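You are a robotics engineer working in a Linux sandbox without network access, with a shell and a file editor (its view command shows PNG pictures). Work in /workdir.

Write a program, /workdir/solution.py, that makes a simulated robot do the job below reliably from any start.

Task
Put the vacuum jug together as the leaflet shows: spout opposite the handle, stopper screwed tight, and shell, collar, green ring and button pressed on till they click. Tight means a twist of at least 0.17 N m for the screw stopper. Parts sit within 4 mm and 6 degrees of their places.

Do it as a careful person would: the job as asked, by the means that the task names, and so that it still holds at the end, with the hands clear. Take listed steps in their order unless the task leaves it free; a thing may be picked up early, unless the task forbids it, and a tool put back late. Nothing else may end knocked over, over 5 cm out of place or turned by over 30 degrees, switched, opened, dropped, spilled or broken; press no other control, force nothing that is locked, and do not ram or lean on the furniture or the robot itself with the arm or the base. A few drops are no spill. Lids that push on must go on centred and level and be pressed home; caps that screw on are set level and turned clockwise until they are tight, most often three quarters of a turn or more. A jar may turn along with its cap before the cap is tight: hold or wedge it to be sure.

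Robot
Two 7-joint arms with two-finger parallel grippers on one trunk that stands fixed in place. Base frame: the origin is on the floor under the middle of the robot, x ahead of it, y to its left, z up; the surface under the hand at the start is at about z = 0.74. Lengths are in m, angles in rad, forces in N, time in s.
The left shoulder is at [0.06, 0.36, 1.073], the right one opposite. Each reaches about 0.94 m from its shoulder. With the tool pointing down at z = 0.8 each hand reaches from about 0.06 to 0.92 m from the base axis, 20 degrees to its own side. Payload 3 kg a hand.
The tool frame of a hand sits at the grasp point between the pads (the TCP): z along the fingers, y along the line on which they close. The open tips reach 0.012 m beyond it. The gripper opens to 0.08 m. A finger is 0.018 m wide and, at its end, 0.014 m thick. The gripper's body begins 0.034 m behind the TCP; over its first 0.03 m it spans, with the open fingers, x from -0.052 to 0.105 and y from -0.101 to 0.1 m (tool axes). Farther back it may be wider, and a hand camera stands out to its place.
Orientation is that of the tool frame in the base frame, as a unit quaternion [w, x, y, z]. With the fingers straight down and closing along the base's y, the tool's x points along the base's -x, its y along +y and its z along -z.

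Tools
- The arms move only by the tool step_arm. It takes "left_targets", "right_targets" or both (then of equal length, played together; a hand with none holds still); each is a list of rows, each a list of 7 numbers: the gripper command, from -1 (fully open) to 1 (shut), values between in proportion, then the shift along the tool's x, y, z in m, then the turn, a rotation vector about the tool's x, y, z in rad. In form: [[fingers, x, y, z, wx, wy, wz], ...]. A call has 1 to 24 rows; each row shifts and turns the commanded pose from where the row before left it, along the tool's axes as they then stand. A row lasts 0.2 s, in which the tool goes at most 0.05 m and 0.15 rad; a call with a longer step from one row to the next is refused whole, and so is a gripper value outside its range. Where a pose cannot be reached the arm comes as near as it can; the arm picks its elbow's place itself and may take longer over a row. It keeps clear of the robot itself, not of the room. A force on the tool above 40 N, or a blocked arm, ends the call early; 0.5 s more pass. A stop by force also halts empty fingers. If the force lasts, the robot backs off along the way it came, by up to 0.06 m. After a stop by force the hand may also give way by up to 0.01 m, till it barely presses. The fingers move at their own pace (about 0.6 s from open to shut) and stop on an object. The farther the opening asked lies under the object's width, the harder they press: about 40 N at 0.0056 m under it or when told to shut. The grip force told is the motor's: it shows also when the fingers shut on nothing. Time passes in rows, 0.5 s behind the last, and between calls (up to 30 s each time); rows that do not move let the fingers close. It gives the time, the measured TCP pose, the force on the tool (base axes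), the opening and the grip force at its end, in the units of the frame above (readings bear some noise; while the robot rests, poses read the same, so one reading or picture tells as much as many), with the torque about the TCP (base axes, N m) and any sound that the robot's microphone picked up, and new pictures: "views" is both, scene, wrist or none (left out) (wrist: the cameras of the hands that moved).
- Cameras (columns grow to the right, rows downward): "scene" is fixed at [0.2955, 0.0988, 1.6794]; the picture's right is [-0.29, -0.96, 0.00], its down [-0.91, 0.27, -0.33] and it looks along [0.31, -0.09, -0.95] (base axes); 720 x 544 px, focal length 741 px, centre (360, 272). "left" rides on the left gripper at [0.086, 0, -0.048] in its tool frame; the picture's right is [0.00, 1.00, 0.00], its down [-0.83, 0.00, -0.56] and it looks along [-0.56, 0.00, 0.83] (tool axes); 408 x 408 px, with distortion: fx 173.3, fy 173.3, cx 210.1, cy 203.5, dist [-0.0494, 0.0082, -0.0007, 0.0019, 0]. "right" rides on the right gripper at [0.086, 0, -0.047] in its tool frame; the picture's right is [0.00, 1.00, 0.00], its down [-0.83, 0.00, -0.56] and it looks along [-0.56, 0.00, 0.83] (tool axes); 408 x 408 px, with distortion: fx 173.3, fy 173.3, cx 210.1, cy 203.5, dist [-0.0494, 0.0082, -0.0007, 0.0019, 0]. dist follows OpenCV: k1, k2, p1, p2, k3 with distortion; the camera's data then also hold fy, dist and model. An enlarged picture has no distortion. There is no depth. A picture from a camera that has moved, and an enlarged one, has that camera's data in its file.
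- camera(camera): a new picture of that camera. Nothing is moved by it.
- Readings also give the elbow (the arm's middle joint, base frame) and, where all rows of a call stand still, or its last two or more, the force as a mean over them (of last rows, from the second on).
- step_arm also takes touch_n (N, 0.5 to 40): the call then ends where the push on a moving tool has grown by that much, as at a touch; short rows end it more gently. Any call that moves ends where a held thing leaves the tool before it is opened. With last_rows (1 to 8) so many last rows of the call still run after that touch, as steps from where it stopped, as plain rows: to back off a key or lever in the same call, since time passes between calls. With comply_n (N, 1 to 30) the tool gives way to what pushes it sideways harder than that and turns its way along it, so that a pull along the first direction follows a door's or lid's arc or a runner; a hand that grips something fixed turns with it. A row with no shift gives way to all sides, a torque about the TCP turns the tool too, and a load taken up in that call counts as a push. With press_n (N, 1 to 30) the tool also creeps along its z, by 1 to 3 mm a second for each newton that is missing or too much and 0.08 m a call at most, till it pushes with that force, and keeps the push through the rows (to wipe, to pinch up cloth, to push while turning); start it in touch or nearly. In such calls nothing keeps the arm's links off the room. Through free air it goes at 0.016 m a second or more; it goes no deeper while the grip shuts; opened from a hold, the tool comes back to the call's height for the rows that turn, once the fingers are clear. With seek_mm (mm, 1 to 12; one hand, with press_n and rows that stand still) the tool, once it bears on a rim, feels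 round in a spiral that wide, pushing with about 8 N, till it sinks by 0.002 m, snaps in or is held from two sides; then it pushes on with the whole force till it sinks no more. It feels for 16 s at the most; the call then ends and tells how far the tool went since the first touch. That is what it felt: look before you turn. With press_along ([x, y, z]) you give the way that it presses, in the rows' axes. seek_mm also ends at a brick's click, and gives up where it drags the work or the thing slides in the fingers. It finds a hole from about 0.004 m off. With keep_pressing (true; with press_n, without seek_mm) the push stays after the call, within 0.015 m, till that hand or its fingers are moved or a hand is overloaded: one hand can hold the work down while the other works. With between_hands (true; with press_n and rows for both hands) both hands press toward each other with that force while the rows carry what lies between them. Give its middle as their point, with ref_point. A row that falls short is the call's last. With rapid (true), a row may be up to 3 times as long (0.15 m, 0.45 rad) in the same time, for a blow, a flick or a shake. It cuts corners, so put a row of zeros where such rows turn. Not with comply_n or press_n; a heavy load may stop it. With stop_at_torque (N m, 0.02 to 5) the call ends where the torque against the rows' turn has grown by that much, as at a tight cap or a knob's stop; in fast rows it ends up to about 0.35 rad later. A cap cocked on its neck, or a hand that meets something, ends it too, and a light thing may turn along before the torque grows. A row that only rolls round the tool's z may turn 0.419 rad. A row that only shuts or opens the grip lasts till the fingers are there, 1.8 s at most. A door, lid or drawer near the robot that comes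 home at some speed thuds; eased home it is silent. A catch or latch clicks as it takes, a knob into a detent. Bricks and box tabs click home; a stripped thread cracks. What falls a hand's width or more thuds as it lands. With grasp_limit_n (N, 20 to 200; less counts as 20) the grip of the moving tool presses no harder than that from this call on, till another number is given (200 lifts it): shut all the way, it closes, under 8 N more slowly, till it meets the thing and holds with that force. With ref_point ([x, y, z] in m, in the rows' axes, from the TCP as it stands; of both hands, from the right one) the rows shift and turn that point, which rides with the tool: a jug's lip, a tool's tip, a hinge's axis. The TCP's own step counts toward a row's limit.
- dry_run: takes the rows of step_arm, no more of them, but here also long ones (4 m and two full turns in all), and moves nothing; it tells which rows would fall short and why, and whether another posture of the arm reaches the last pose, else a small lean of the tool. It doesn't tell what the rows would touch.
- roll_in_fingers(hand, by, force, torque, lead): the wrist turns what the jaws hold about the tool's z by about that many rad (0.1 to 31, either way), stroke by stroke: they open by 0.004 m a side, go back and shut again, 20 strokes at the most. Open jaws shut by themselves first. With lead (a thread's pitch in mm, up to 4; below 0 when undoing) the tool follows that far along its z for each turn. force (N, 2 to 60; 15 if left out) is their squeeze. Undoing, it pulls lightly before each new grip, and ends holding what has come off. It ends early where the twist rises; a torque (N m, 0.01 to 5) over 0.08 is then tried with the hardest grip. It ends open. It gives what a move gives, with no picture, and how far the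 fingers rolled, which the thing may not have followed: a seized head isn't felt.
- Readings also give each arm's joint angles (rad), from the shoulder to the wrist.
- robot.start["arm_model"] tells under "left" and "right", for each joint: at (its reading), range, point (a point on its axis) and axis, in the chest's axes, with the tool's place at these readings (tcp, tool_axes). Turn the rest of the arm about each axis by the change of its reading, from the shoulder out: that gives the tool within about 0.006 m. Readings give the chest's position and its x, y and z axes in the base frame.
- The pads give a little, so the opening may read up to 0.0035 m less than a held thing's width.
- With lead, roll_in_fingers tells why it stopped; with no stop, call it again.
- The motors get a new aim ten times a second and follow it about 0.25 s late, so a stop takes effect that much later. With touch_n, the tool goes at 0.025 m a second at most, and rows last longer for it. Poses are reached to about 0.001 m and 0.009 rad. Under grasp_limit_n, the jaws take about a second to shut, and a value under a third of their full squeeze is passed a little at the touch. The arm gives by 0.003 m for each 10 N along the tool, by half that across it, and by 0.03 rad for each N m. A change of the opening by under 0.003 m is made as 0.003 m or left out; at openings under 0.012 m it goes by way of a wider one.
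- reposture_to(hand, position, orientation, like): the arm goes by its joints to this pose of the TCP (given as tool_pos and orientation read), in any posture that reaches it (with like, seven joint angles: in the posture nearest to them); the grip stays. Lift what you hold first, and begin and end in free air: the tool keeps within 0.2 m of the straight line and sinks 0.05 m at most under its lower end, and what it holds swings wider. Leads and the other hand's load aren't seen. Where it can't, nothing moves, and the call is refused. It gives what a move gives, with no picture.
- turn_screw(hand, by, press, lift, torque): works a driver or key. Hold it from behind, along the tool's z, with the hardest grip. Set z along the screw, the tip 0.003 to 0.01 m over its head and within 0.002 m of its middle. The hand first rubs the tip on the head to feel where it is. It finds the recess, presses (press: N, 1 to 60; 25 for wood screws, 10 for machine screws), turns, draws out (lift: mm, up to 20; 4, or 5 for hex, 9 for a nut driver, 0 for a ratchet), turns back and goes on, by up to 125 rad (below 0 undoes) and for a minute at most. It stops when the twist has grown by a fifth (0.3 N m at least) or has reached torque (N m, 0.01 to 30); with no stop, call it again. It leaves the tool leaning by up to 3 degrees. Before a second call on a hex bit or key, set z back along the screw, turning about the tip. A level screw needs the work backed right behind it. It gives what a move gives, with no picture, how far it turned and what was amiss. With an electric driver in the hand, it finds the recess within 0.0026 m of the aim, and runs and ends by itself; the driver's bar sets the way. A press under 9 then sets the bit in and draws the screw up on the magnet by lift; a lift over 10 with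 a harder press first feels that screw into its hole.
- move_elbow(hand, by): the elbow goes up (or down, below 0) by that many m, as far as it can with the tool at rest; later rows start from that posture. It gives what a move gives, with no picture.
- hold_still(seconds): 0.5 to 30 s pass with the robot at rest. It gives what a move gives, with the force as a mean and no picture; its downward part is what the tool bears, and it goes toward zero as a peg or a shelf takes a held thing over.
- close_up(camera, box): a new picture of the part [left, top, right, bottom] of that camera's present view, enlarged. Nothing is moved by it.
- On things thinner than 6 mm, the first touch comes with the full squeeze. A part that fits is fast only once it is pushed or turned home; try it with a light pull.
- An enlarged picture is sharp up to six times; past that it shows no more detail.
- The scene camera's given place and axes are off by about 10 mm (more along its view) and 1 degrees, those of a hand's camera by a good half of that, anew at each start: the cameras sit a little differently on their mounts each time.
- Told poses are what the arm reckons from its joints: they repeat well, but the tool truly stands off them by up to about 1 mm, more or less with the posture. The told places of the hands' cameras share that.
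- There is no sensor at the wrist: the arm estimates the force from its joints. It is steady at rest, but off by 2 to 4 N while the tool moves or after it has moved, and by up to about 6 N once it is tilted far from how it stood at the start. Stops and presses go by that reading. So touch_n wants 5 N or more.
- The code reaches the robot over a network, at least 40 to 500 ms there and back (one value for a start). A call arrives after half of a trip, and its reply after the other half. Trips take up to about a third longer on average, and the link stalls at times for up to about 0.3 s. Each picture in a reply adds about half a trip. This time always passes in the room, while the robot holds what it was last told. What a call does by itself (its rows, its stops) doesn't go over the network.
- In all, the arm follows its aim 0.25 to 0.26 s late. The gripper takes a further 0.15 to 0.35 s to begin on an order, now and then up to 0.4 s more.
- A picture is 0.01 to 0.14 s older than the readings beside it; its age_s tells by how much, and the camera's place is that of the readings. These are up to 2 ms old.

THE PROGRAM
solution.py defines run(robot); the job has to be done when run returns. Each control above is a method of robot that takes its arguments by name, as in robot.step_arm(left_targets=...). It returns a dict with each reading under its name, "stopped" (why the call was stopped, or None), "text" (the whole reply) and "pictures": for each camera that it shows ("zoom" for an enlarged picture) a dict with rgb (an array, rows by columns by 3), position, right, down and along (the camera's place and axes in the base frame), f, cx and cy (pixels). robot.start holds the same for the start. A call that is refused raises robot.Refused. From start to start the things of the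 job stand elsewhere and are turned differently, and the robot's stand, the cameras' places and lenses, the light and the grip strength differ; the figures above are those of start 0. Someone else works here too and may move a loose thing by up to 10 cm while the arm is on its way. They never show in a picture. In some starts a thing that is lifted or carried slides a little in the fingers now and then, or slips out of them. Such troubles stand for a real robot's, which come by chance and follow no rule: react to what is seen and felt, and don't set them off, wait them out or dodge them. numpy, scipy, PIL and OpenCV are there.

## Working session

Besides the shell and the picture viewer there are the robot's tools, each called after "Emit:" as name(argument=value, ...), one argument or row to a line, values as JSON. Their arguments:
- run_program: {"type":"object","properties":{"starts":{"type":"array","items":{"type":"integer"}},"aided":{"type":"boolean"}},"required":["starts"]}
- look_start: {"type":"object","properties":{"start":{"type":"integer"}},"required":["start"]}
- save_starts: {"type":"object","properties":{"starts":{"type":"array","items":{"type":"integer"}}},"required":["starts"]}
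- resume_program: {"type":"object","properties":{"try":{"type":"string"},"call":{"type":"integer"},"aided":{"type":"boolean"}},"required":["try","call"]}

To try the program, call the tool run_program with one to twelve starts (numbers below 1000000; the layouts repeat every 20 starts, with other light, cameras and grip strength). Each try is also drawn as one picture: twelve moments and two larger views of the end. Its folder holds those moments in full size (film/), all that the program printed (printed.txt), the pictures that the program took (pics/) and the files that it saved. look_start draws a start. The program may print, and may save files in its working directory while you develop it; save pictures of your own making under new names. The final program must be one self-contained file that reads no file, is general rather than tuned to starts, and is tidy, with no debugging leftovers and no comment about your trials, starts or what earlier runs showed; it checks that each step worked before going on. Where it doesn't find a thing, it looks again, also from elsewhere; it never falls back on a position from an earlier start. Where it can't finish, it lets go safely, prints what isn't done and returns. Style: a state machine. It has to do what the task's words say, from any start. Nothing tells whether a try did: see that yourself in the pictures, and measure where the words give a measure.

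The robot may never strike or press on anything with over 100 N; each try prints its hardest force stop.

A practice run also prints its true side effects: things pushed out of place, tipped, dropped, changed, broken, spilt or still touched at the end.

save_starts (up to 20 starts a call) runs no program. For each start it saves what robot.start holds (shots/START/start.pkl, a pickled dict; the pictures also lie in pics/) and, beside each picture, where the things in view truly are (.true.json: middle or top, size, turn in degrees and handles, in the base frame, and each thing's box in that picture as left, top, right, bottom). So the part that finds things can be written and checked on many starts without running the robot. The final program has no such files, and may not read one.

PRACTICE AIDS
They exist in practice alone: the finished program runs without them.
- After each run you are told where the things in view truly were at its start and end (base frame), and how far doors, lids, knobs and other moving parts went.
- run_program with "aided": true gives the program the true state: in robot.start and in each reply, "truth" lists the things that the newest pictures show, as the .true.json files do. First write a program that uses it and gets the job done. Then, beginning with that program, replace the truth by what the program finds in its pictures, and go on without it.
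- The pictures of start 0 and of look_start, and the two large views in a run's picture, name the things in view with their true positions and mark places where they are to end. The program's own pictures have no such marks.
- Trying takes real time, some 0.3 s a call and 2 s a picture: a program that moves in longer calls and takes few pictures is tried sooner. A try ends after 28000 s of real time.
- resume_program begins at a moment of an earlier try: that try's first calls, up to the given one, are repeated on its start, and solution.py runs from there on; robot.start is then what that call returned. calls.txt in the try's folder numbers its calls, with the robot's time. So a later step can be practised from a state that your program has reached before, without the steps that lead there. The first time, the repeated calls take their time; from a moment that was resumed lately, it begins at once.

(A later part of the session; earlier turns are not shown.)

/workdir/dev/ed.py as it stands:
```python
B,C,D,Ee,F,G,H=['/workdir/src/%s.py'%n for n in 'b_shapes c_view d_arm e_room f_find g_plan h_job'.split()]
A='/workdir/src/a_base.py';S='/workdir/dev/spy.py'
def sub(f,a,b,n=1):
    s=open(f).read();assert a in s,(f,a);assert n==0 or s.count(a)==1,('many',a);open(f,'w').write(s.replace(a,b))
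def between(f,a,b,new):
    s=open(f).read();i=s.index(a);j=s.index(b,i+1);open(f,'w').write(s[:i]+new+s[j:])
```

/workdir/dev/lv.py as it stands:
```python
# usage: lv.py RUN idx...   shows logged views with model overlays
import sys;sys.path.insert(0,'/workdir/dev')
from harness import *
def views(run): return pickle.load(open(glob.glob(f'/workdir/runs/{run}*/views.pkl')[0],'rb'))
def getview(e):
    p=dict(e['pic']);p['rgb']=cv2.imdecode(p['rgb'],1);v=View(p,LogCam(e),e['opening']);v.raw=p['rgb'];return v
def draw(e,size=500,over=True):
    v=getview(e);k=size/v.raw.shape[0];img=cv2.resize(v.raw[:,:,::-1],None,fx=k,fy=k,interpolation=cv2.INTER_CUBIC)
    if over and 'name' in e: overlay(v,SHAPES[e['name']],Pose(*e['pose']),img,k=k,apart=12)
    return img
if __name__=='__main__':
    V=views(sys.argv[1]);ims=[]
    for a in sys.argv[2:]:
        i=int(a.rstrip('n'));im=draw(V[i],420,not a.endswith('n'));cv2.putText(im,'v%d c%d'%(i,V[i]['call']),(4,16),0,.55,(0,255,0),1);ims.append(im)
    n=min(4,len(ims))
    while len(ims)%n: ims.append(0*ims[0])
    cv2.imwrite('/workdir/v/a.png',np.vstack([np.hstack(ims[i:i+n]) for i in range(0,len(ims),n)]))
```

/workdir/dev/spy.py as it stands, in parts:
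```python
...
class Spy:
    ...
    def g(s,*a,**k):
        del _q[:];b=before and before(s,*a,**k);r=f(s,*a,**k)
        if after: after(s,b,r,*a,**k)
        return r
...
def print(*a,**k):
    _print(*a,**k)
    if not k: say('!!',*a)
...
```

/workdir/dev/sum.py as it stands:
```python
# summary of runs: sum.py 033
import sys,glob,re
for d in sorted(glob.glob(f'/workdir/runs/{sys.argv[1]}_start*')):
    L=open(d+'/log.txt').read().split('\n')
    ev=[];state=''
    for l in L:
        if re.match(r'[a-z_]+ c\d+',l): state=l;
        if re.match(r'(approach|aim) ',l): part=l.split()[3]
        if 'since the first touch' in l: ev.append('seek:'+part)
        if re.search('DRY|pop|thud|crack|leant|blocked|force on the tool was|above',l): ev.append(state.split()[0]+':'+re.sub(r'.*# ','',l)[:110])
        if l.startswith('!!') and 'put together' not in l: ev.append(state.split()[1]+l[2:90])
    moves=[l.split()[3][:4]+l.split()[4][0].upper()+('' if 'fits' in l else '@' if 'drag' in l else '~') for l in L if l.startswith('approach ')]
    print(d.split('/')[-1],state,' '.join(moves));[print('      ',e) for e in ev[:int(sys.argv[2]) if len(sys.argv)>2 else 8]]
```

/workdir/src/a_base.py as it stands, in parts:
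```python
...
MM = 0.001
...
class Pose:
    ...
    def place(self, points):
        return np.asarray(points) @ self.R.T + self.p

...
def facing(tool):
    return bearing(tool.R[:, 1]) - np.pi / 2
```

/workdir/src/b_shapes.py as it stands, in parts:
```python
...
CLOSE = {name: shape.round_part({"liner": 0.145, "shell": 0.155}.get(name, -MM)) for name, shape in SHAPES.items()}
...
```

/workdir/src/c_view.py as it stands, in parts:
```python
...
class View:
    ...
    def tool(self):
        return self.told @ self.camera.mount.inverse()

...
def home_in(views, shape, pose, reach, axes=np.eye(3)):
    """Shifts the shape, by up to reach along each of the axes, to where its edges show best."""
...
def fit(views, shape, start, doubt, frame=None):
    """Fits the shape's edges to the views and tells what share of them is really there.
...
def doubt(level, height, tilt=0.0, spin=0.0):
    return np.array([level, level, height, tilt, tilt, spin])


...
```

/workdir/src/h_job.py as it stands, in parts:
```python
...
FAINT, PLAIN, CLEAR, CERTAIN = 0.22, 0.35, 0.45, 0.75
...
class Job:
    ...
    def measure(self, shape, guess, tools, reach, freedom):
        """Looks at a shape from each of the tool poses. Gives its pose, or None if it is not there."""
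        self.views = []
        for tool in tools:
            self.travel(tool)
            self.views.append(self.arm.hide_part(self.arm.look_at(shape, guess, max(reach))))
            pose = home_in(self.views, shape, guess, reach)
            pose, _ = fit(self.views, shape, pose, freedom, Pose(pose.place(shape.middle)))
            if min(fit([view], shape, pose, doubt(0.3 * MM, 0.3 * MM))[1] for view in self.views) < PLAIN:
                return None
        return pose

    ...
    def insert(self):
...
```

View /workdir/v/b.png

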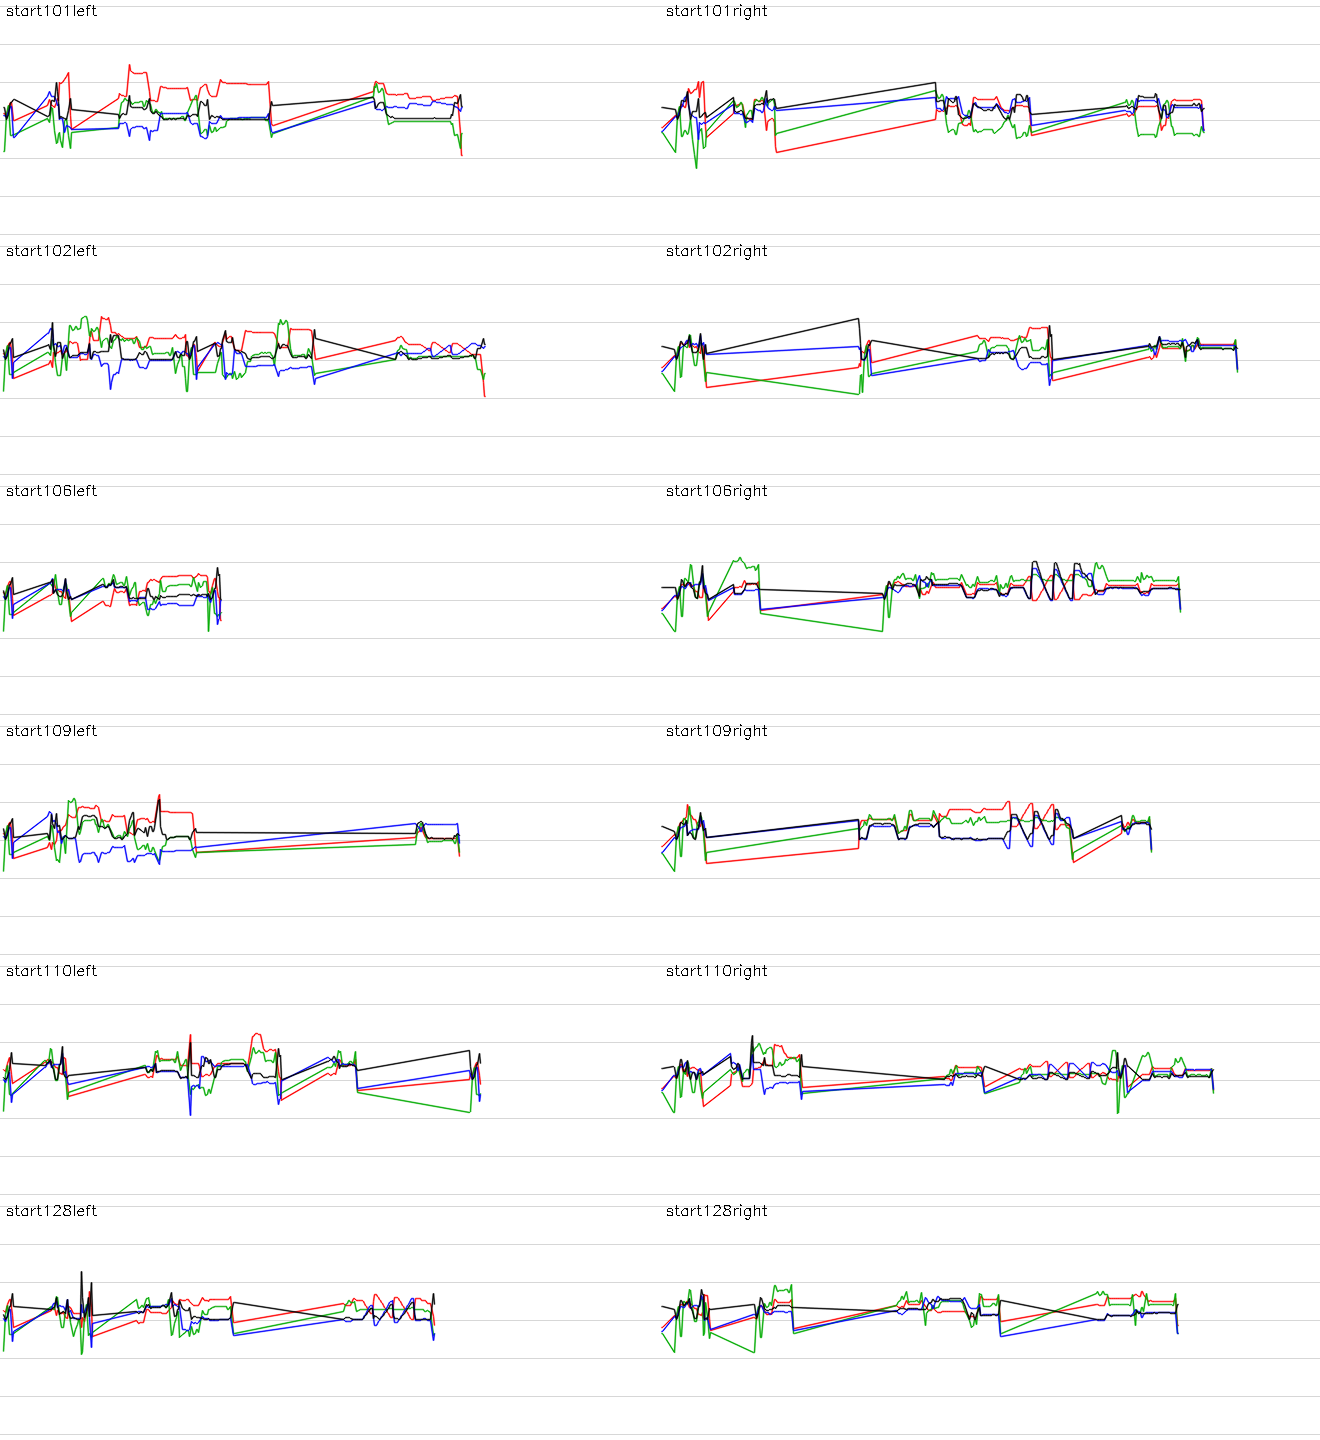

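```bash
cd /workdir; grep -B8 -A14 "missed the seal" runs/050_start106/log.txt | cut -c1-250; grep -m1 -A1 "^locate" runs/050_start106/log.txt; grep -B8 -A22 "left the fingers" runs/050_start102/log.txt | cut -c1-250
```

```text
   push 8 dz -1.3 1 F14.3
inspect c190 t339
   measure shell [ 1.1 -1.2 -2.5] z16.5 tilt 0.010 q 0.84 0.84 0.68 0.77 0.85 v63
   yaw shell -84.0 d6.0 q 0.89 v64
choose c195 t343
approach c195 t343 seal left fits gap 20 lean 0.00
   measure seal [ 1.6  1.4 -0.1] z-0.1 tilt 0.000 q 0.92 0.92 0.87 0.92 0.90 v66
   descend 34.7 short -0.6 F-0.6
!! pick: the fingers have missed the seal
recover c204 t358
survey c207 t363
   UNWIND left [0.44 0.6  1.23] [-0.53 -0.35 -0.01  2.03 -0.01  1.46 -0.04]
locate c230 t401
    foot[610  50] cush[610  50] line[610  50] shel[610  50] seal[495  -7] ring[ 716 -128] butt[ 625 -183] coll[418 -73] stop[ 516 -224] bask[ 598 -244]
choose c230 t401
approach c230 t401 seal right fits gap 7 lean 0.00
   measure seal [ 0.3 -0.7 -0. ] z-0.0 tilt 0.000 q 0.96 0.96 0.90 0.96 0.90 v76
   descend 35.5 short 0.6 F-0.2
   hold [-0.   0.3 -0.3] [16.6 -2.6 -0. ] w11.5 q 0.90 v77
carry c240 t428
aim c241 t428 seal right fits gap 30 lean 0.01
   measure liner [-2.  -1.5  0.8] z21.8 tilt 0.000 q 0.80 0.80 0.51 0.77 0.54 v79
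insert c246 t436
locate c69 t120
    foot[610  53] seal[428  39] ring[ 715 -127] butt[ 624 -184] cush[751 -43] shel[464 238] line[653 241] coll[418 -73] stop[ 515 -224] bask[ 598 -245]
release c167 t286
inspect c169 t289
   measure liner [ 0.2 -1.1 -2.3] z21.7 tilt 0.001 q 0.89 0.89 0.88 0.89 0.89 v55
choose c173 t293
approach c173 t293 shell left aside[0.36 0.25] gap 24 lean 1.02
   measure shell [1.4 1.1 0. ] z52.5 tilt 1.571 q 0.62 0.62 0.59 0.62 0.57 v57
   descend 35.0 short 0.3 F1.2
      # 182 ['stopped in row 8 (left hand): the held thing left the tool'] z133.1 F-0.9 w41.2
!! pick: the shell has left the fingers
recover c182 t308
survey c185 t312
   UNWIND right [ 0.5  -0.26  1.23] [ 0.22 -0.38  0.    2.07  0.01  1.4  -0.18]
locate c210 t354
    foot[513  69] cush[513  69] line[513  69] seal[802 271] ring[ 426 -201] butt[383 -88] shel[354 243] coll[521 -86] stop[378  37] bask[ 630 -144]
choose c210 t354
approach c210 t354 shell left aside[0.36 0.23] gap 18 lean 1.02
   measure shell [0.9 1.3 0. ] z52.5 tilt 1.571 q 0.60 0.61 0.58 0.61 0.58 v67
   descend 35.3 short -0.1 F-0.4
   hold [ 2.1 -0.3  1.6] [  -9.4 -514.8   -6.4] w50.8 q 0.75 v68
carry c223 t400
set_aside c224 t400 shell left aside[0.36 0.23] gap 30 lean 0.51
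   hold [-0.8 -0.  -1.9] [ 1.8 -1.2  0.3] w50.8 q 0.71 v69
      # 229 touch z170.1 F0.9 w50.8
      # 230 touch z170.0 F0.6 w50.8
   descend 14.9 short 5.7 F0.6
choose c232 t414
approach c232 t414 shell left fits gap 30 lean 0.00
   measure shell [-0.1  0.1  0.3] z0.3 tilt 0.000 q 0.95 0.95 0.79 0.95 0.92 v71
   descend 34.7 short -0.8 F0.4
   hold [-0.  -0.4 -1. ] [-8.5 -2.9 -0. ] w51.7 q 0.63 0.90 0.97 v73
carry c243 t426
```

Emit:
run_program(
  starts=[111,112,113,114,115,116,117,118],
)

```text
start 111: the program ran to its end; ended at 771 s after 499 calls; force stops 0; side effects: none; picture: runs/051_start111/film.png
truly, at the start (base frame, m): jug foot middle [0.463, 0.011, 0.757], turned -95.0 degrees; liner cushion middle [0.589, 0.024, 0.748], turned 91.0 degrees; mirrored flask liner middle [0.556, 0.177, 0.822], turned 175.0 degrees; neck seal middle [0.368, -0.269, 0.747], turned 87.0 degrees; tea leaf basket middle [0.595, -0.056, 0.781], turned 104.0 degrees; steel jug shell middle [0.315, 0.126, 0.781], turned 154.0 degrees; spout collar middle [0.463, -0.153, 0.763], turned 28.0 degrees; screw stopper middle [0.317, -0.108, 0.762], turned 38.0 degrees; marker ring middle [0.589, -0.184, 0.745], turned -172.0 degrees; pouring button middle [0.54, -0.27, 0.751], turned -70.0 degrees; oval serving board middle [0.568, -0.51, 0.832], turned -90.0 degrees; oval serving board middle [0.626, -0.51, 0.832], turned -90.0 degrees; oval serving board middle [0.684, -0.51, 0.832], turned -90.0 degrees; jug leaflet middle [0.778, -0.113, 0.873], turned -94.0 degrees; oval serving board middle [0.742, -0.51, 0.832], turned -90.0 degrees; board holder middle [0.654, -0.51, 0.777], turned -90.0 degrees
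truly, at the end (base frame, m): jug foot middle [0.464, 0.012, 0.757], turned -116.0 degrees; liner cushion middle [0.464, 0.013, 0.753], turned 49.0 degrees; mirrored flask liner middle [0.465, 0.012, 0.843], turned 134.0 degrees; neck seal middle [0.465, 0.013, 0.926], turned 84.0 degrees; tea leaf basket middle [0.465, 0.012, 0.924], turned 102.0 degrees; steel jug shell middle [0.471, 0.036, 0.84], turned -106.0 degrees; spout collar middle [0.462, 0.003, 0.934], turned -105.0 degrees; screw stopper middle [0.464, 0.012, 0.96], turned 17.0 degrees; marker ring middle [0.464, 0.012, 0.98], turned -147.0 degrees; pouring button middle [0.464, 0.012, 0.984], turned 49.0 degrees; oval serving board middle [0.568, -0.51, 0.832], turned -90.0 degrees; oval serving board middle [0.626, -0.51, 0.832], turned -90.0 degrees; oval serving board middle [0.684, -0.51, 0.832], turned -90.0 degrees
The jug is put together.
calls 499 MB 310

start 112: the program ran to its end; ended at 859 s after 576 calls; force stops 0; side effects: none; picture: runs/051_start112/film.png
truly, at the start (base frame, m): jug foot middle [0.445, 0.048, 0.757], turned -91.0 degrees; liner cushion middle [0.545, -0.304, 0.748], turned 147.0 degrees; mirrored flask liner middle [0.611, 0.184, 0.822], turned 29.0 degrees; neck seal middle [0.604, 0.047, 0.747], turned -108.0 degrees; tea leaf basket middle [0.456, -0.182, 0.781], turned 12.0 degrees; steel jug shell middle [0.434, 0.2, 0.824], turned -31.0 degrees; spout collar middle [0.442, -0.101, 0.763], turned -171.0 degrees; screw stopper middle [0.269, 0.039, 0.762], turned 6.0 degrees; marker ring middle [0.27, -0.077, 0.745], turned -14.0 degrees; pouring button middle [0.325, -0.222, 0.751], turned 64.0 degrees; oval serving board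 middle [0.568, -0.51, 0.832], turned -90.0 degrees; oval serving board middle [0.626, -0.51, 0.832], turned -90.0 degrees; oval serving board middle [0.684, -0.51, 0.832], turned -90.0 degrees; board holder middle [0.654, -0.51, 0.777], turned -90.0 degrees; oval serving board middle [0.742, -0.51, 0.832], turned -90.0 degrees; jug leaflet middle [0.794, 0.037, 0.873], turned -91.0 degrees
truly, at the end (base frame, m): jug foot middle [0.446, 0.049, 0.757], turned -113.0 degrees; mirrored flask liner middle [0.445, 0.049, 0.843], turned -13.0 degrees; neck seal middle [0.445, 0.049, 0.926], turned 52.0 degrees; tea leaf basket middle [0.446, 0.049, 0.924], turned 10.0 degrees; steel jug shell middle [0.465, 0.063, 0.84], turned -144.0 degrees; spout collar middle [0.437, 0.043, 0.934], turned -144.0 degrees; screw stopper middle [0.446, 0.049, 0.96], turned 3.0 degrees; marker ring middle [0.446, 0.049, 0.98], turned -14.0 degrees; pouring button middle [0.446, 0.049, 0.984], turned 84.0 degrees; oval serving board middle [0.568, -0.51, 0.832], turned -90.0 degrees; oval serving board middle [0.626, -0.51, 0.832], turned -90.0 degrees; oval serving board middle [0.684, -0.51, 0.832], turned -90.0 degrees
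approach: the collar is no longer where it was
approach: the collar is no longer where it was
The jug is put together.
calls 576 MB 315

start 113: the program ran to its end; ended at 845 s after 560 calls; force stops 0; side effects: none; picture: runs/051_start113/film.png
truly, at the start (base frame, m): jug foot middle [0.541, -0.098, 0.757], turned -11.0 degrees; liner cushion middle [0.589, -0.223, 0.748], turned -177.0 degrees; mirrored flask liner middle [0.664, 0.144, 0.822], turned -57.0 degrees; neck seal middle [0.537, 0.08, 0.747], turned -172.0 degrees; tea leaf basket middle [0.456, -0.281, 0.781], turned 107.0 degrees; steel jug shell middle [0.437, 0.277, 0.781], turned 26.0 degrees; spout collar middle [0.386, 0.022, 0.763], turned 177.0 degrees; screw stopper middle [0.426, -0.127, 0.762], turned 59.0 degrees; marker ring middle [0.653, -0.123, 0.745], turned -76.0 degrees; pouring button middle [0.732, -0.02, 0.751], turned -122.0 degrees; oval serving board middle [0.668, -0.46, 0.832], turned -90.0 degrees; oval serving board middle [0.726, -0.46, 0.832], turned -90.0 degrees; oval serving board middle [0.784, -0.46, 0.832], turned -90.0 degrees; board holder middle [0.754, -0.46, 0.777], turned -90.0 degrees; oval serving board middle [0.842, -0.46, 0.832], turned -90.0 degrees
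truly, at the end (base frame, m): jug foot middle [0.542, -0.098, 0.757], turned -76.0 degrees; mirrored flask liner middle [0.542, -0.098, 0.843], turned -141.0 degrees; neck seal middle [0.542, -0.099, 0.926], turned 124.0 degrees; tea leaf basket middle [0.542, -0.098, 0.924], turned 63.0 degrees; steel jug shell middle [0.549, -0.121, 0.84], turned 106.0 degrees; spout collar middle [0.54, -0.088, 0.934], turned 106.0 degrees; screw stopper middle [0.542, -0.098, 0.96], turned 34.0 degrees; marker ring middle [0.542, -0.098, 0.98], turned -175.0 degrees; pouring button middle [0.542, -0.098, 0.984], turned -122.0 degrees; oval serving board middle [0.668, -0.46, 0.832], turned -90.0 degrees
approach: the collar is no longer where it was
The jug is put together.
calls 560 MB 316

start 114: the program ran to its end; ended at 691 s after 500 calls; force stops 0; side effects: none; picture: runs/051_start114/film.png
truly, at the start (base frame, m): jug foot middle [0.47, 0.01, 0.757], turned -41.0 degrees; liner cushion middle [0.485, -0.132, 0.748], turned -24.0 degrees; mirrored flask liner middle [0.558, 0.189, 0.822], turned -103.0 degrees; neck seal middle [0.416, -0.212, 0.747], turned -163.0 degrees; tea leaf basket middle [0.356, -0.126, 0.781], turned -96.0 degrees; steel jug shell middle [0.312, 0.2, 0.781], turned 13.0 degrees; spout collar middle [0.323, 0.004, 0.763], turned -46.0 degrees; screw stopper middle [0.399, -0.309, 0.762], turned 11.0 degrees; marker ring middle [0.284, -0.109, 0.745], turned 153.0 degrees; pouring button middle [0.617, 0.006, 0.751], turned 52.0 degrees; jug leaflet middle [0.821, -0.062, 0.873], turned -89.0 degrees; oval serving board middle [0.568, -0.56, 0.832], turned -90.0 degrees; oval serving board middle [0.626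, -0.56, 0.832], turned -90.0 degrees; oval serving board middle [0.684, -0.56, 0.832], turned -90.0 degrees; board holder middle [0.654, -0.56, 0.777], turned -90.0 degrees
truly, at the end (base frame, m): jug foot middle [0.47, 0.011, 0.757], turned -85.0 degrees; liner cushion middle [0.471, 0.012, 0.753], turned -47.0 degrees; mirrored flask liner middle [0.471, 0.012, 0.843], turned -166.0 degrees; neck seal middle [0.471, 0.012, 0.926], turned 92.0 degrees; tea leaf basket middle [0.471, 0.012, 0.924], turned -140.0 degrees; steel jug shell middle [0.493, 0.02, 0.84], turned -158.0 degrees; spout collar middle [0.461, 0.008, 0.934], turned -159.0 degrees; screw stopper middle [0.47, 0.011, 0.96], turned -12.0 degrees; marker ring middle [0.47, 0.011, 0.98], turned 134.0 degrees; pouring button middle [0.47, 0.011, 0.984], turned -28.0 degrees; oval serving board middle [0.568, -0.56, 0.832], turned -90.0 degrees; oval serving board middle [0.626, -0.56, 0.832], turned -90.0 degrees; oval serving board middle [0.684, -0.56, 0.832], turned -90.0 degrees
The jug is put together.
calls 500 MB 320

start 115: the program ran to its end; ended at 916 s after 613 calls; force stops 0; side effects: none; picture: runs/051_start115/film.png
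truly, at the start (base frame, m): jug foot middle [0.609, 0.134, 0.757], turned -19.0 degrees; liner cushion middle [0.675, -0.083, 0.748], turned -129.0 degrees; mirrored flask liner middle [0.625, 0.282, 0.822], turned -55.0 degrees; neck seal middle [0.58, -0.148, 0.747], turned -144.0 degrees; tea leaf basket middle [0.642, 0.02, 0.781], turned -142.0 degrees; steel jug shell middle [0.387, 0.25, 0.781], turned 32.0 degrees; spout collar middle [0.465, 0.014, 0.763], turned 36.0 degrees; screw stopper middle [0.438, 0.117, 0.762], turned -125.0 degrees; marker ring middle [0.473, -0.144, 0.745], turned -107.0 degrees; pouring button middle [0.373, 0.037, 0.751], turned -142.0 degrees; oval serving board middle [0.618, -0.46, 0.832], turned -90.0 degrees; oval serving board middle [0.676, -0.46, 0.832], turned -90.0 degrees; oval serving board middle [0.734, -0.46, 0.832], turned -90.0 degrees; jug leaflet middle [0.841, 0.05, 0.873], turned -85.0 degrees
truly, at the end (base frame, m): jug foot middle [0.609, 0.134, 0.757], turned -60.0 degrees; steel jug shell middle [0.62, 0.156, 0.84], turned -116.0 degrees; spout collar middle [0.605, 0.125, 0.934], turned -117.0 degrees; screw stopper middle [0.609, 0.134, 0.96], turned -166.0 degrees; marker ring middle [0.609, 0.134, 0.98], turned 34.0 degrees; pouring button middle [0.609, 0.134, 0.984], turned -119.0 degrees; oval serving board middle [0.618, -0.46, 0.832], turned -90.0 degrees
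aim: the shell has left the fingers
aim: the ring has left the fingers
approach: the button is no longer where it was
The jug is put together.
calls 613 MB 320

start 116: the program ran to its end; ended at 835 s after 577 calls; force stops 0; side effects: none; picture: runs/051_start116/film.png
truly, at the start (base frame, m): jug foot middle [0.557, 0.07, 0.757], turned -167.0 degrees; liner cushion middle [0.33, 0.073, 0.748], turned -135.0 degrees; mirrored flask liner middle [0.607, 0.232, 0.822], turned 16.0 degrees; neck seal middle [0.434, 0.086, 0.747], turned 150.0 degrees; tea leaf basket middle [0.395, -0.234, 0.781], turned 25.0 degrees; steel jug shell middle [0.44, 0.312, 0.781], turned -83.0 degrees; spout collar middle [0.617, -0.23, 0.763], turned -152.0 degrees; screw stopper middle [0.596, -0.076, 0.762], turned 88.0 degrees; marker ring middle [0.484, -0.053, 0.745], turned 30.0 degrees; pouring button middle [0.469, -0.13, 0.751], turned 23.0 degrees; oval serving board middle [0.618, -0.46, 0.832], turned -90.0 degrees; oval serving board middle [0.676, -0.46, 0.832], turned -90.0 degrees; oval serving board middle [0.734, -0.46, 0.832], turned -90.0 degrees; oval serving board middle [0.792, -0.46, 0.832], turned -90.0 degrees; board holder middle [0.704, -0.46, 0.777], turned -90.0 degrees; jug leaflet middle [0.836, -0.022, 0.873], turned -102.0 degrees
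truly, at the end (base frame, m): jug foot middle [0.558, 0.07, 0.757], turned 150.0 degrees; liner cushion middle [0.557, 0.07, 0.753], turned -178.0 degrees; mirrored flask liner middle [0.558, 0.07, 0.843], turned -48.0 degrees; neck seal middle [0.559, 0.07, 0.926], turned 68.0 degrees; tea leaf basket middle [0.558, 0.07, 0.924], turned 3.0 degrees; steel jug shell middle [0.58, 0.079, 0.84], turned -159.0 degrees; spout collar middle [0.548, 0.066, 0.934], turned -158.0 degrees; screw stopper middle [0.558, 0.07, 0.96], turned 26.0 degrees; marker ring middle [0.558, 0.07, 0.98], turned 30.0 degrees; pouring button middle [0.558, 0.07, 0.984], turned 22.0 degrees; oval serving board middle [0.618, -0.46, 0.832], turned -90.0 degrees
aim: the liner has left the fingers
The jug is put together.
calls 577 MB 314

start 117: the program ran to its end; ended at 826 s after 545 calls; force stops 0; side effects: none; picture: runs/051_start117/film.png
truly, at the start (base frame, m): jug foot middle [0.667, 0.153, 0.757], turned -67.0 degrees; liner cushion middle [0.552, 0.068, 0.748], turned -24.0 degrees; mirrored flask liner middle [0.673, 0.306, 0.822], turned -51.0 degrees; neck seal middle [0.657, -0.129, 0.747], turned -110.0 degrees; tea leaf basket middle [0.45, -0.174, 0.781], turned -83.0 degrees; steel jug shell middle [0.495, 0.261, 0.781], turned 170.0 degrees; spout collar middle [0.558, -0.064, 0.763], turned 61.0 degrees; screw stopper middle [0.409, 0.003, 0.762], turned 4.0 degrees; marker ring middle [0.558, -0.242, 0.745], turned 44.0 degrees; pouring button middle [0.378, 0.134, 0.751], turned -122.0 degrees; oval serving board middle [0.668, -0.41, 0.832], turned -90.0 degrees; oval serving board middle [0.726, -0.41, 0.832], turned -90.0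 degrees; oval serving board middle [0.784, -0.41, 0.832], turned -90.0 degrees; board holder middle [0.754, -0.41, 0.777], turned -90.0 degrees; oval serving board middle [0.842, -0.41, 0.832], turned -90.0 degrees
truly, at the end (base frame, m): jug foot middle [0.668, 0.153, 0.757], turned -110.0 degrees; steel jug shell middle [0.663, 0.177, 0.84], turned -77.0 degrees; spout collar middle [0.67, 0.143, 0.934], turned -76.0 degrees; screw stopper middle [0.668, 0.153, 0.96], turned -17.0 degrees; marker ring middle [0.668, 0.153, 0.98], turned 88.0 degrees; pouring button middle [0.668, 0.153, 0.985], turned -103.0 degrees
approach: the collar is no longer where it was
aim: the ring has left the fingers
The jug is put together.
calls 545 MB 312

start 118: the program ran to its end; ended at 801 s after 497 calls; force stops 0; side effects: none; picture: runs/051_start118/film.png
truly, at the start (base frame, m): jug foot middle [0.46, -0.024, 0.757], turned 168.0 degrees; liner cushion middle [0.428, -0.173, 0.748], turned 87.0 degrees; mirrored flask liner middle [0.499, 0.178, 0.822], turned -17.0 degrees; neck seal middle [0.555, -0.284, 0.747], turned 174.0 degrees; tea leaf basket middle [0.361, -0.205, 0.781], turned 11.0 degrees; steel jug shell middle [0.355, 0.203, 0.781], turned 174.0 degrees; spout collar middle [0.535, -0.162, 0.763], turned 125.0 degrees; screw stopper middle [0.299, 0.056, 0.762], turned 26.0 degrees; marker ring middle [0.331, -0.285, 0.745], turned -70.0 degrees; pouring button middle [0.252, -0.238, 0.751], turned -41.0 degrees; oval serving board middle [0.568, -0.56, 0.832], turned -90.0 degrees; oval serving board middle [0.626, -0.56, 0.832], turned -90.0 degrees; oval serving board middle [0.684, -0.56, 0.832], turned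 -90.0 degrees; board holder middle [0.654, -0.56, 0.777], turned -90.0 degrees; oval serving board middle [0.742, -0.56, 0.832], turned -90.0 degrees
truly, at the end (base frame, m): jug foot middle [0.46, -0.023, 0.757], turned 144.0 degrees; liner cushion middle [0.46, -0.024, 0.753], turned 83.0 degrees; mirrored flask liner middle [0.46, -0.024, 0.843], turned -60.0 degrees; neck seal middle [0.46, -0.024, 0.926], turned 130.0 degrees; tea leaf basket middle [0.46, -0.024, 0.924], turned 8.0 degrees; steel jug shell middle [0.478, -0.007, 0.84], turned -138.0 degrees; spout collar middle [0.453, -0.03, 0.934], turned -138.0 degrees; screw stopper middle [0.46, -0.023, 0.96], turned 4.0 degrees; marker ring middle [0.46, -0.023, 0.98], turned -50.0 degrees; pouring button middle [0.46, -0.023, 0.984], turned 79.0 degrees; oval serving board middle [0.568, -0.56, 0.832], turned -90.0 degrees; oval serving board middle [0.626, -0.56, 0.832], turned -90.0 degrees; oval serving board middle [0.684, -0.56, 0.832], turned -90.0 degrees
The jug is put together.
calls 497 MB 316
```

```bash
cd /workdir; python3 dev/sum.py 051; grep -h "leant" runs/051_*/log.txt | cut -c1-200; for s in 112 113 117; do echo == $s; grep -m1 -A1 "^locate" runs/051_start$s/log.txt | tail -1; grep -B2 -A7 "collar is no longer" runs/051_start$s/log.txt | cut -c1-220; done
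```

```text
051_start111 finish c497 t765 baskL~ cushL lineL shelL~ shelR sealR collR baskL stopR ringR buttR
051_start112 finish c574 t853 cushL~ sealL~ collR~ cushR lineL shelL sealR collR collR collR baskR stopL ringR buttL
       c264 approach: the collar is no longer where it was
       c298 approach: the collar is no longer where it was
051_start113 finish c558 t839 ringR~ cushR lineL buttR~ shelL~ shelL sealL collL collR baskR stopR ringR buttL
       c281 approach: the collar is no longer where it was
051_start114 finish c499 t686 shelL~ buttL~ cushR lineL shelL sealR collL baskR stopR ringR buttR
051_start115 finish c611 t911 shelL~ cushR lineL shelL shelL sealR collL baskR stopL ringR ringR buttL buttL
       c172 aim: the shell has left the fingers
       aim:481 ['heard: thud', 'stopped in row 9 (right hand): the held thing left the tool'] z231.3 F0.7 w0.0
       c480 aim: the ring has left the fingers
       c542 approach: the button is no longer where it was
051_start116 finish c576 t830 collR@ cushL lineL lineL shelL~ shelL~ shelR~ shelL sealL collR baskR stopR ringR buttR
       c144 aim: the liner has left the fingers
       approach:DRY 205 left hand would fall short: row 20, 21 (row 20: the arm would meet the robot's body; short by 0.181 m 
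       approach:DRY 206 left hand would fall short: row 12, 13 (row 12: joint 2, 4 at its end (1 is at the shoulder); short by
051_start117 finish c543 t820 cushL lineL shelL~ shelL sealL collL collL baskL stopL ringL ringL buttL
       c220 approach: the collar is no longer where it was
       aim:436 ['heard: thud', 'stopped in row 9 (left hand): the held thing left the tool'] z227.1 F0.6 w0.0
       c435 aim: the ring has left the fingers
051_start118 finish c496 t796 baskR~ buttL~ cushR lineL shelL~ shelL sealR collR baskR stopL ringL buttR
== 112
    foot[446  49] seal[604  47] ring[268 -78] butt[ 323 -222] cush[ 543 -304] shel[455 188] line[610 185] coll[ 450 -100] stop[269  39] bask[ 454 -182]
approach c264 t398 collar right fits gap 23 lean 0.00
   measure collar None q 0.94 0.94 0.54 0.33 0.79 v82
!! approach: the collar is no longer where it was
recover c270 t407
survey c273 t412
   UNWIND right [ 0.5  -0.26  1.23] [ 0.22 -0.38  0.    2.07  0.01  1.4  -0.18]
locate c298 t448
    foot[443  49] cush[443  49] line[443  49] shel[443  49] seal[443  49] ring[269 -78] butt[ 324 -223] coll[ 417 -322] stop[269  39] bask[ 454 -182]
choose c298 t448
approach c298 t448 collar right fits gap 27 lean 0.00
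   measure collar None q 0.94 0.94 0.57 0.33 0.79 v92
!! approach: the collar is no longer where it was
recover c307 t476
survey c310 t480
   UNWIND right [ 0.44 -0.6   1.23] [-0.53 -0.35 -0.01  2.03 -0.01  1.46 -0.05]
locate c335 t517
    foot[443  49] cush[443  49] line[443  49] shel[443  49] seal[443  49] ring[268 -78] butt[ 323 -222] coll[ 417 -322] stop[269  40] bask[ 454 -182]
choose c335 t517
approach c335 t517 collar right fits gap 25 lean 0.00
== 113
    foot[542 -98] seal[536  79] ring[ 652 -122] butt[731 -20] cush[ 588 -222] shel[457 285] line[664 144] coll[395  21] stop[ 425 -127] bask[ 456 -280]
approach c281 t450 collar left fits gap 30 lean 0.00
   measure collar None q 0.88 0.88 0.52 0.88 0.18 v90
!! approach: the collar is no longer where it was
recover c287 t458
survey c290 t463
   UNWIND left [0.44 0.6  1.23] [-0.53 -0.34 -0.02  2.03 -0.    1.46 -0.05]
locate c314 t498
    foot[543 -99] cush[543 -99] line[543 -99] shel[543 -99] seal[543 -99] ring[ 503 -428] butt[681  70] coll[431 -30] stop[ 426 -128] bask[ 456 -280]
choose c314 t498
approach c314 t498 collar right fits gap 24 lean 0.00
== 117
    foot[668 153] seal[ 656 -128] ring[ 558 -242] butt[377 133] cush[551  68] shel[473 264] line[674 308] coll[552 -73] stop[408   2] bask[ 449 -174]
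approach c220 t352 collar left fits gap 30 lean 0.00
   measure collar None q 0.13 0.13 v73
!! approach: the collar is no longer where it was
recover c224 t358
survey c227 t363
locate c249 t396
    foot[670 153] cush[670 153] line[670 153] shel[670 153] seal[670 153] ring[ 558 -242] butt[378 133] coll[ 568 -133] stop[408   2] bask[ 449 -174]
choose c249 t396
approach c249 t396 collar left fits gap 21 lean 0.00
   measure collar [ 1.7 -0.2 -1. ] z-1.0 tilt 0.000 q 0.66 0.66 0.62 0.66 0.68 v83
```

```bash
cd /workdir/dev; grep -A4 "^approach c335" ../runs/051_start112/log.txt; grep -B1 -A12 "collar right aside" ../runs/051_start112/log.txt | head -24; python3 lv.py 051_start112 81 82 91 92 101 102; cat > x19.py <<'E'
from lv import *
V=views('051_start112')
for i in (81,91,101):
    vs=[getview(V[i]),getview(V[i+1])];g=Pose(*V[i]['pose']);sh=CLOSE['collar']
    for v in vs:
        for fr in (doubt(MM,MM),doubt(MM,0),doubt(MM,MM,.02)):
            p=home_in([v],sh,g,[.008,.008,.002]);s,q=fit([v],sh,p,fr,Pose(p.place(sh.middle)));print(i,((s.p-g.p)*1e3).round(1),'%.3f q%.2f'%(s.tilt,q),end=' | ')
        print(v.tool.p,np.degrees(facing(v.tool)).round())
    p=home_in(vs,sh,g,[.008,.008,.002]);s,q=fit(vs,sh,p,doubt(MM,MM),Pose(p.place(sh.middle)));print('  both',((p.p-g.p)*1e3).round(1),((s.p-g.p)*1e3).round(1),q)
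E
python3 x19.py
```

```text
approach c335 t517 collar right fits gap 25 lean 0.00
   measure collar [-0.5 -0.5 -0.9] z-0.9 tilt 0.000 q 0.94 0.94 0.53 0.94 0.78 v102
   yaw collar -3.5 d-3.5 q 0.78 v103
   descend 35.0 short -0.3 F-0.3
   hold [-0.   0.5 -0. ] [ 1.1  1.2 -0.3] w59.6 q 0.77 0.69 v104
choose c108 t193
approach c108 t193 collar right aside[ 0.42 -0.33] gap 14 lean 0.20
   measure collar [-0.5 -0.1 -1. ] z-1.0 tilt 0.000 q 0.73 0.74 0.66 0.73 0.78 v35
   yaw collar -170.6 d-2.6 q 0.93 v36
   descend 35.6 short -0.9 F0.1
   hold [-0.   0.5  0.1] [-1.3 -1.3 -6.8] w58.8 q 0.76 0.79 v37
carry c123 t218
set_aside c124 t218 collar right aside[ 0.42 -0.33] gap 30 lean 0.20
   hold [-0.   0.1  0. ] [ 2.4 -2.   6.2] w58.8 q 0.74 0.84 v38
      # 130 touch z35.5 F-0.9 w58.8
      # 131 touch z35.5 F0.9 w58.8
   descend 15.6 short 2.6 F0.9
choose c133 t235
approach c133 t235 cushion right fits gap 20 lean 0.00
   measure cushion [-3.1  0.6  0.4] z0.4 tilt 0.000 q 0.93 0.93 0.73 0.93 0.83 v40
   descend 35.6 short 0.7 F-0.4
   hold [-0.  -0.  -0.2] [ 0. -0. -0.] w41.2 q 0.45 v41
carry c144 t250
aim c145 t250 cushion right fits gap 20 lean 0.00
   measure foot [-3.  -1.  -0.4] z-0.4 tilt 0.000 q 0.86 0.86 0.70 0.86 0.71 v43
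81 [-6.1  7.  -1.6] 0.000 q0.94 | 81 [-6.1  7.  -1.5] 0.000 q0.94 | 81 [-6.   7.1 -1.5] 0.004 q0.96 | [ 0.334 -0.328  1.022] -180.0
81 [-6.7  5.4 -1.1] 0.000 q0.79 | 81 [-7.1  5.4 -1.5] 0.000 q0.75 | 81 [-6.7  5.4 -1.1] 0.002 q0.80 | [ 0.422 -0.327  0.821] -180.0
  both [-6.5  5.5 -1. ] [-6.5  5.4 -0.9] 0.5413777013667466
91 [-0.7  0.3 -1.8] 0.000 q0.94 | 91 [-0.7  0.3 -2.5] 0.000 q0.94 | 91 [-0.6  0.5 -1.7] 0.004 q0.95 | [ 0.332 -0.312  1.023] -186.0
91 [-1.6 -0.8 -1.2] 0.000 q0.79 | 91 [-1.9 -0.8 -1.5] 0.000 q0.76 | 91 [-1.6 -0.7 -1.1] 0.002 q0.80 | [ 0.417 -0.323  0.821] -186.0
  both [-1.5 -0.5 -1. ] [-1.4 -0.8 -1. ] 0.5651205318361392
101 [-0.5 -0.  -1.5] 0.000 q0.94 | 101 [-0.5 -0.  -0.5] 0.000 q0.93 | 101 [-0.4  0.2 -1.5] 0.004 q0.96 | [ 0.331 -0.322  1.021] -180.0
101 [-0.9 -0.6 -1.2] 0.000 q0.77 | 101 [-1.2 -0.6 -1.5] 0.000 q0.75 | 101 [-0.9 -0.5 -1.2] 0.002 q0.79 | [ 0.417 -0.321  0.821] -180.0
  both [-0.5 -0.5 -1. ] [-0.5 -0.5 -0.9] 0.5263573247420397
```

View /workdir/v/a.png

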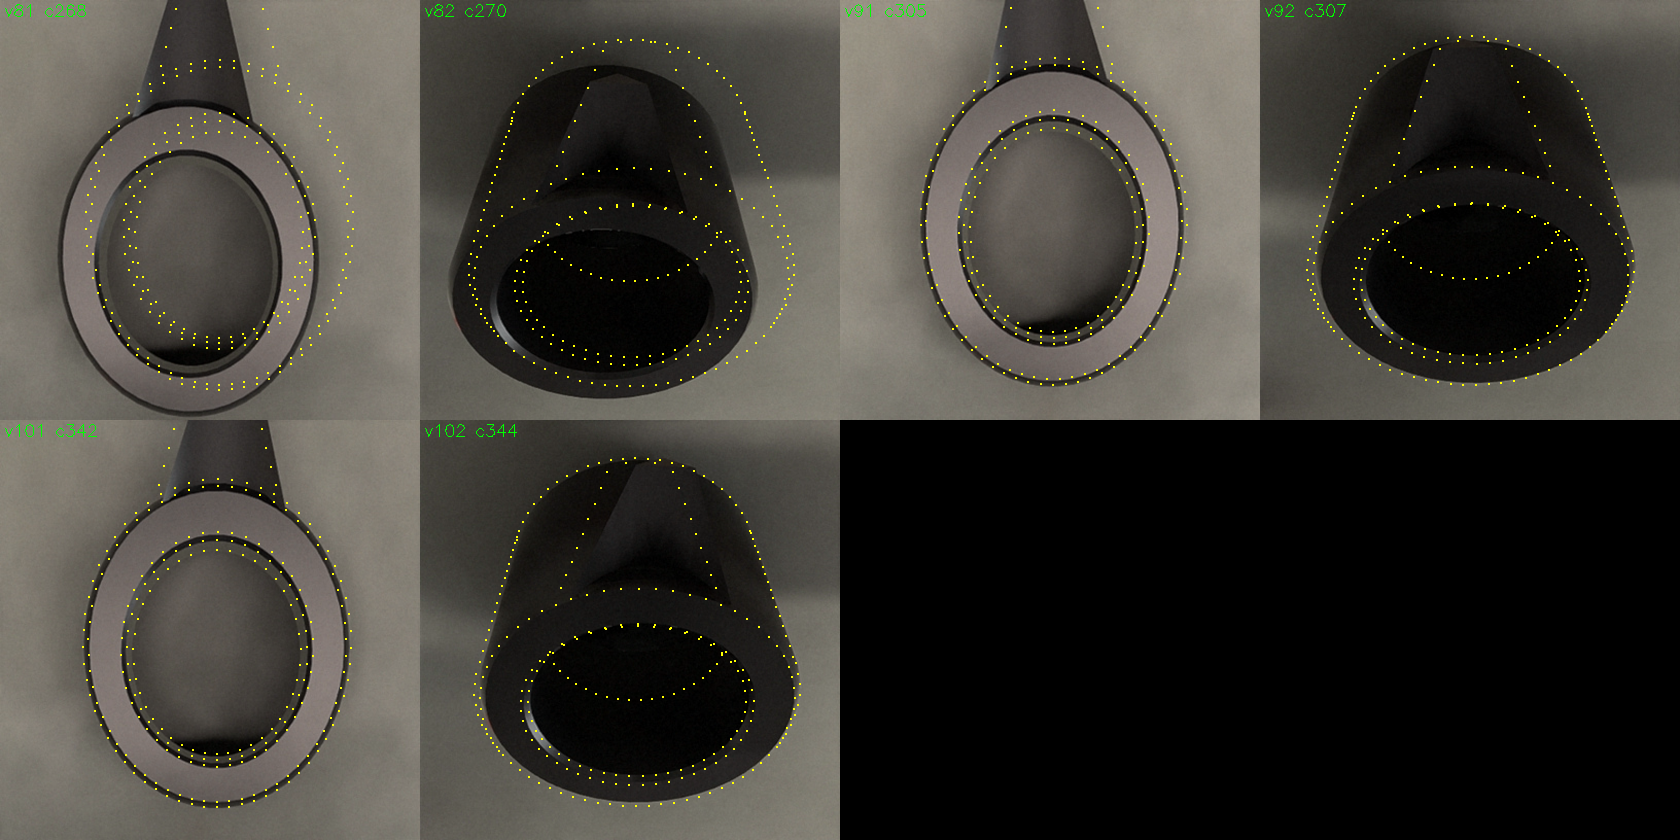

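```bash
cd /workdir; cat > /tmp/e.py <<'E'
import sys;sys.path.insert(0,'/workdir/dev')
from ed import *
sub(H,'''            if min(fit([view], shape, pose, doubt(0.3 * MM, 0.3 * MM))[1] for view in self.views) < PLAIN:
                return None
''','''            for view in self.views:
                starts = pose, home_in([view], shape, pose, [2 * MM, 2 * MM, 0])
                if all(fit([view], shape, start, doubt(0.3 * MM, 0.3 * MM))[1] < PLAIN for start in starts):
                    return None
''')
E
python3 /tmp/e.py; for f in runs/0[2-5]*_start*/log.txt; do grep -B1 "has left the fingers" $f | grep -v "^--" | tr '\n' ' ' | sed "s|^|$(dirname $f | cut -c6-) |; s/stopped in //g; s/the held thing left the tool//g; s/has left the fingers//g; s/  */ /g" | cut -c1-330 | awk 'NF>2'; done
```

```text
026_start40 # 295 ['heard: thud'] !! aim: the seal descend 34.7 short -0.0 F-0.4 !! pick: the seal descend 35.4 short 0.2 F0.7 !! pick: the seal descend 35.5 short 0.2 F-1.8 !! pick: the seal descend 34.7 short -0.3 F-0.2 !! pick: the seal 
026_start41 # 176 ['row 11 (left hand): ; the commanded pose is now the measured one'] !! pick: the shell # 205 ['row 14 (left hand): ; the commanded pose is now the measured one'] !! pick: the shell aim c439 t910 seal left fits gap 30 lean 0.01 !! aim: the seal descend 34.6 short 0.2 F-1.0 !! pick: the seal descend 34.7 short -
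027_start41 # 67 ['row 4 (right hand): '] z66.2 F-1.0 w35.0 !! pick: the collar 
033_start71 # 429 ['heard: thud, thud', 'row 7 (right hand): '] z346.9 F-1.4 w0.0 !! aim: the button 
045_start92 # 108 ['row 4 (right hand): '] z154.6 F-0.2 w7.4 !! set_aside: the collar 
046_start91 # 68 ['heard: thud', 'row 8 (left hand): '] z85.7 F1.4 w31.6 !! aim: the cushion 
046_start94 # 136 ['row 4 (left hand): '] z216.8 F0.2 w4.0 !! aim: the liner 
048_start108 # 119 ['row 4 (left hand): '] z187.0 F-1.3 w23.5 !! pick: the liner # 198 ['row 4 (left hand): '] z197.8 F-2.1 w22.6 !! pick: the shell # 525 ['heard: thud', 'row 12 (right hand): '] z290.1 F-1.9 w0.0 !! aim: the ring 
050_start102 # 182 ['row 8 (left hand): '] z133.1 F-0.9 w41.2 !! pick: the shell 
051_start115 # 173 ['row 3 (left hand): '] z290.3 F-1.0 w24.6 !! aim: the shell # 481 ['heard: thud', 'row 9 (right hand): '] z231.3 F0.7 w0.0 !! aim: the ring 
051_start116 # 145 ['row 4 (left hand): '] z220.0 F0.5 w0.0 !! aim: the liner 
051_start117 # 436 ['heard: thud', 'row 9 (left hand): '] z227.1 F0.6 w0.0 !! aim: the ring 
```

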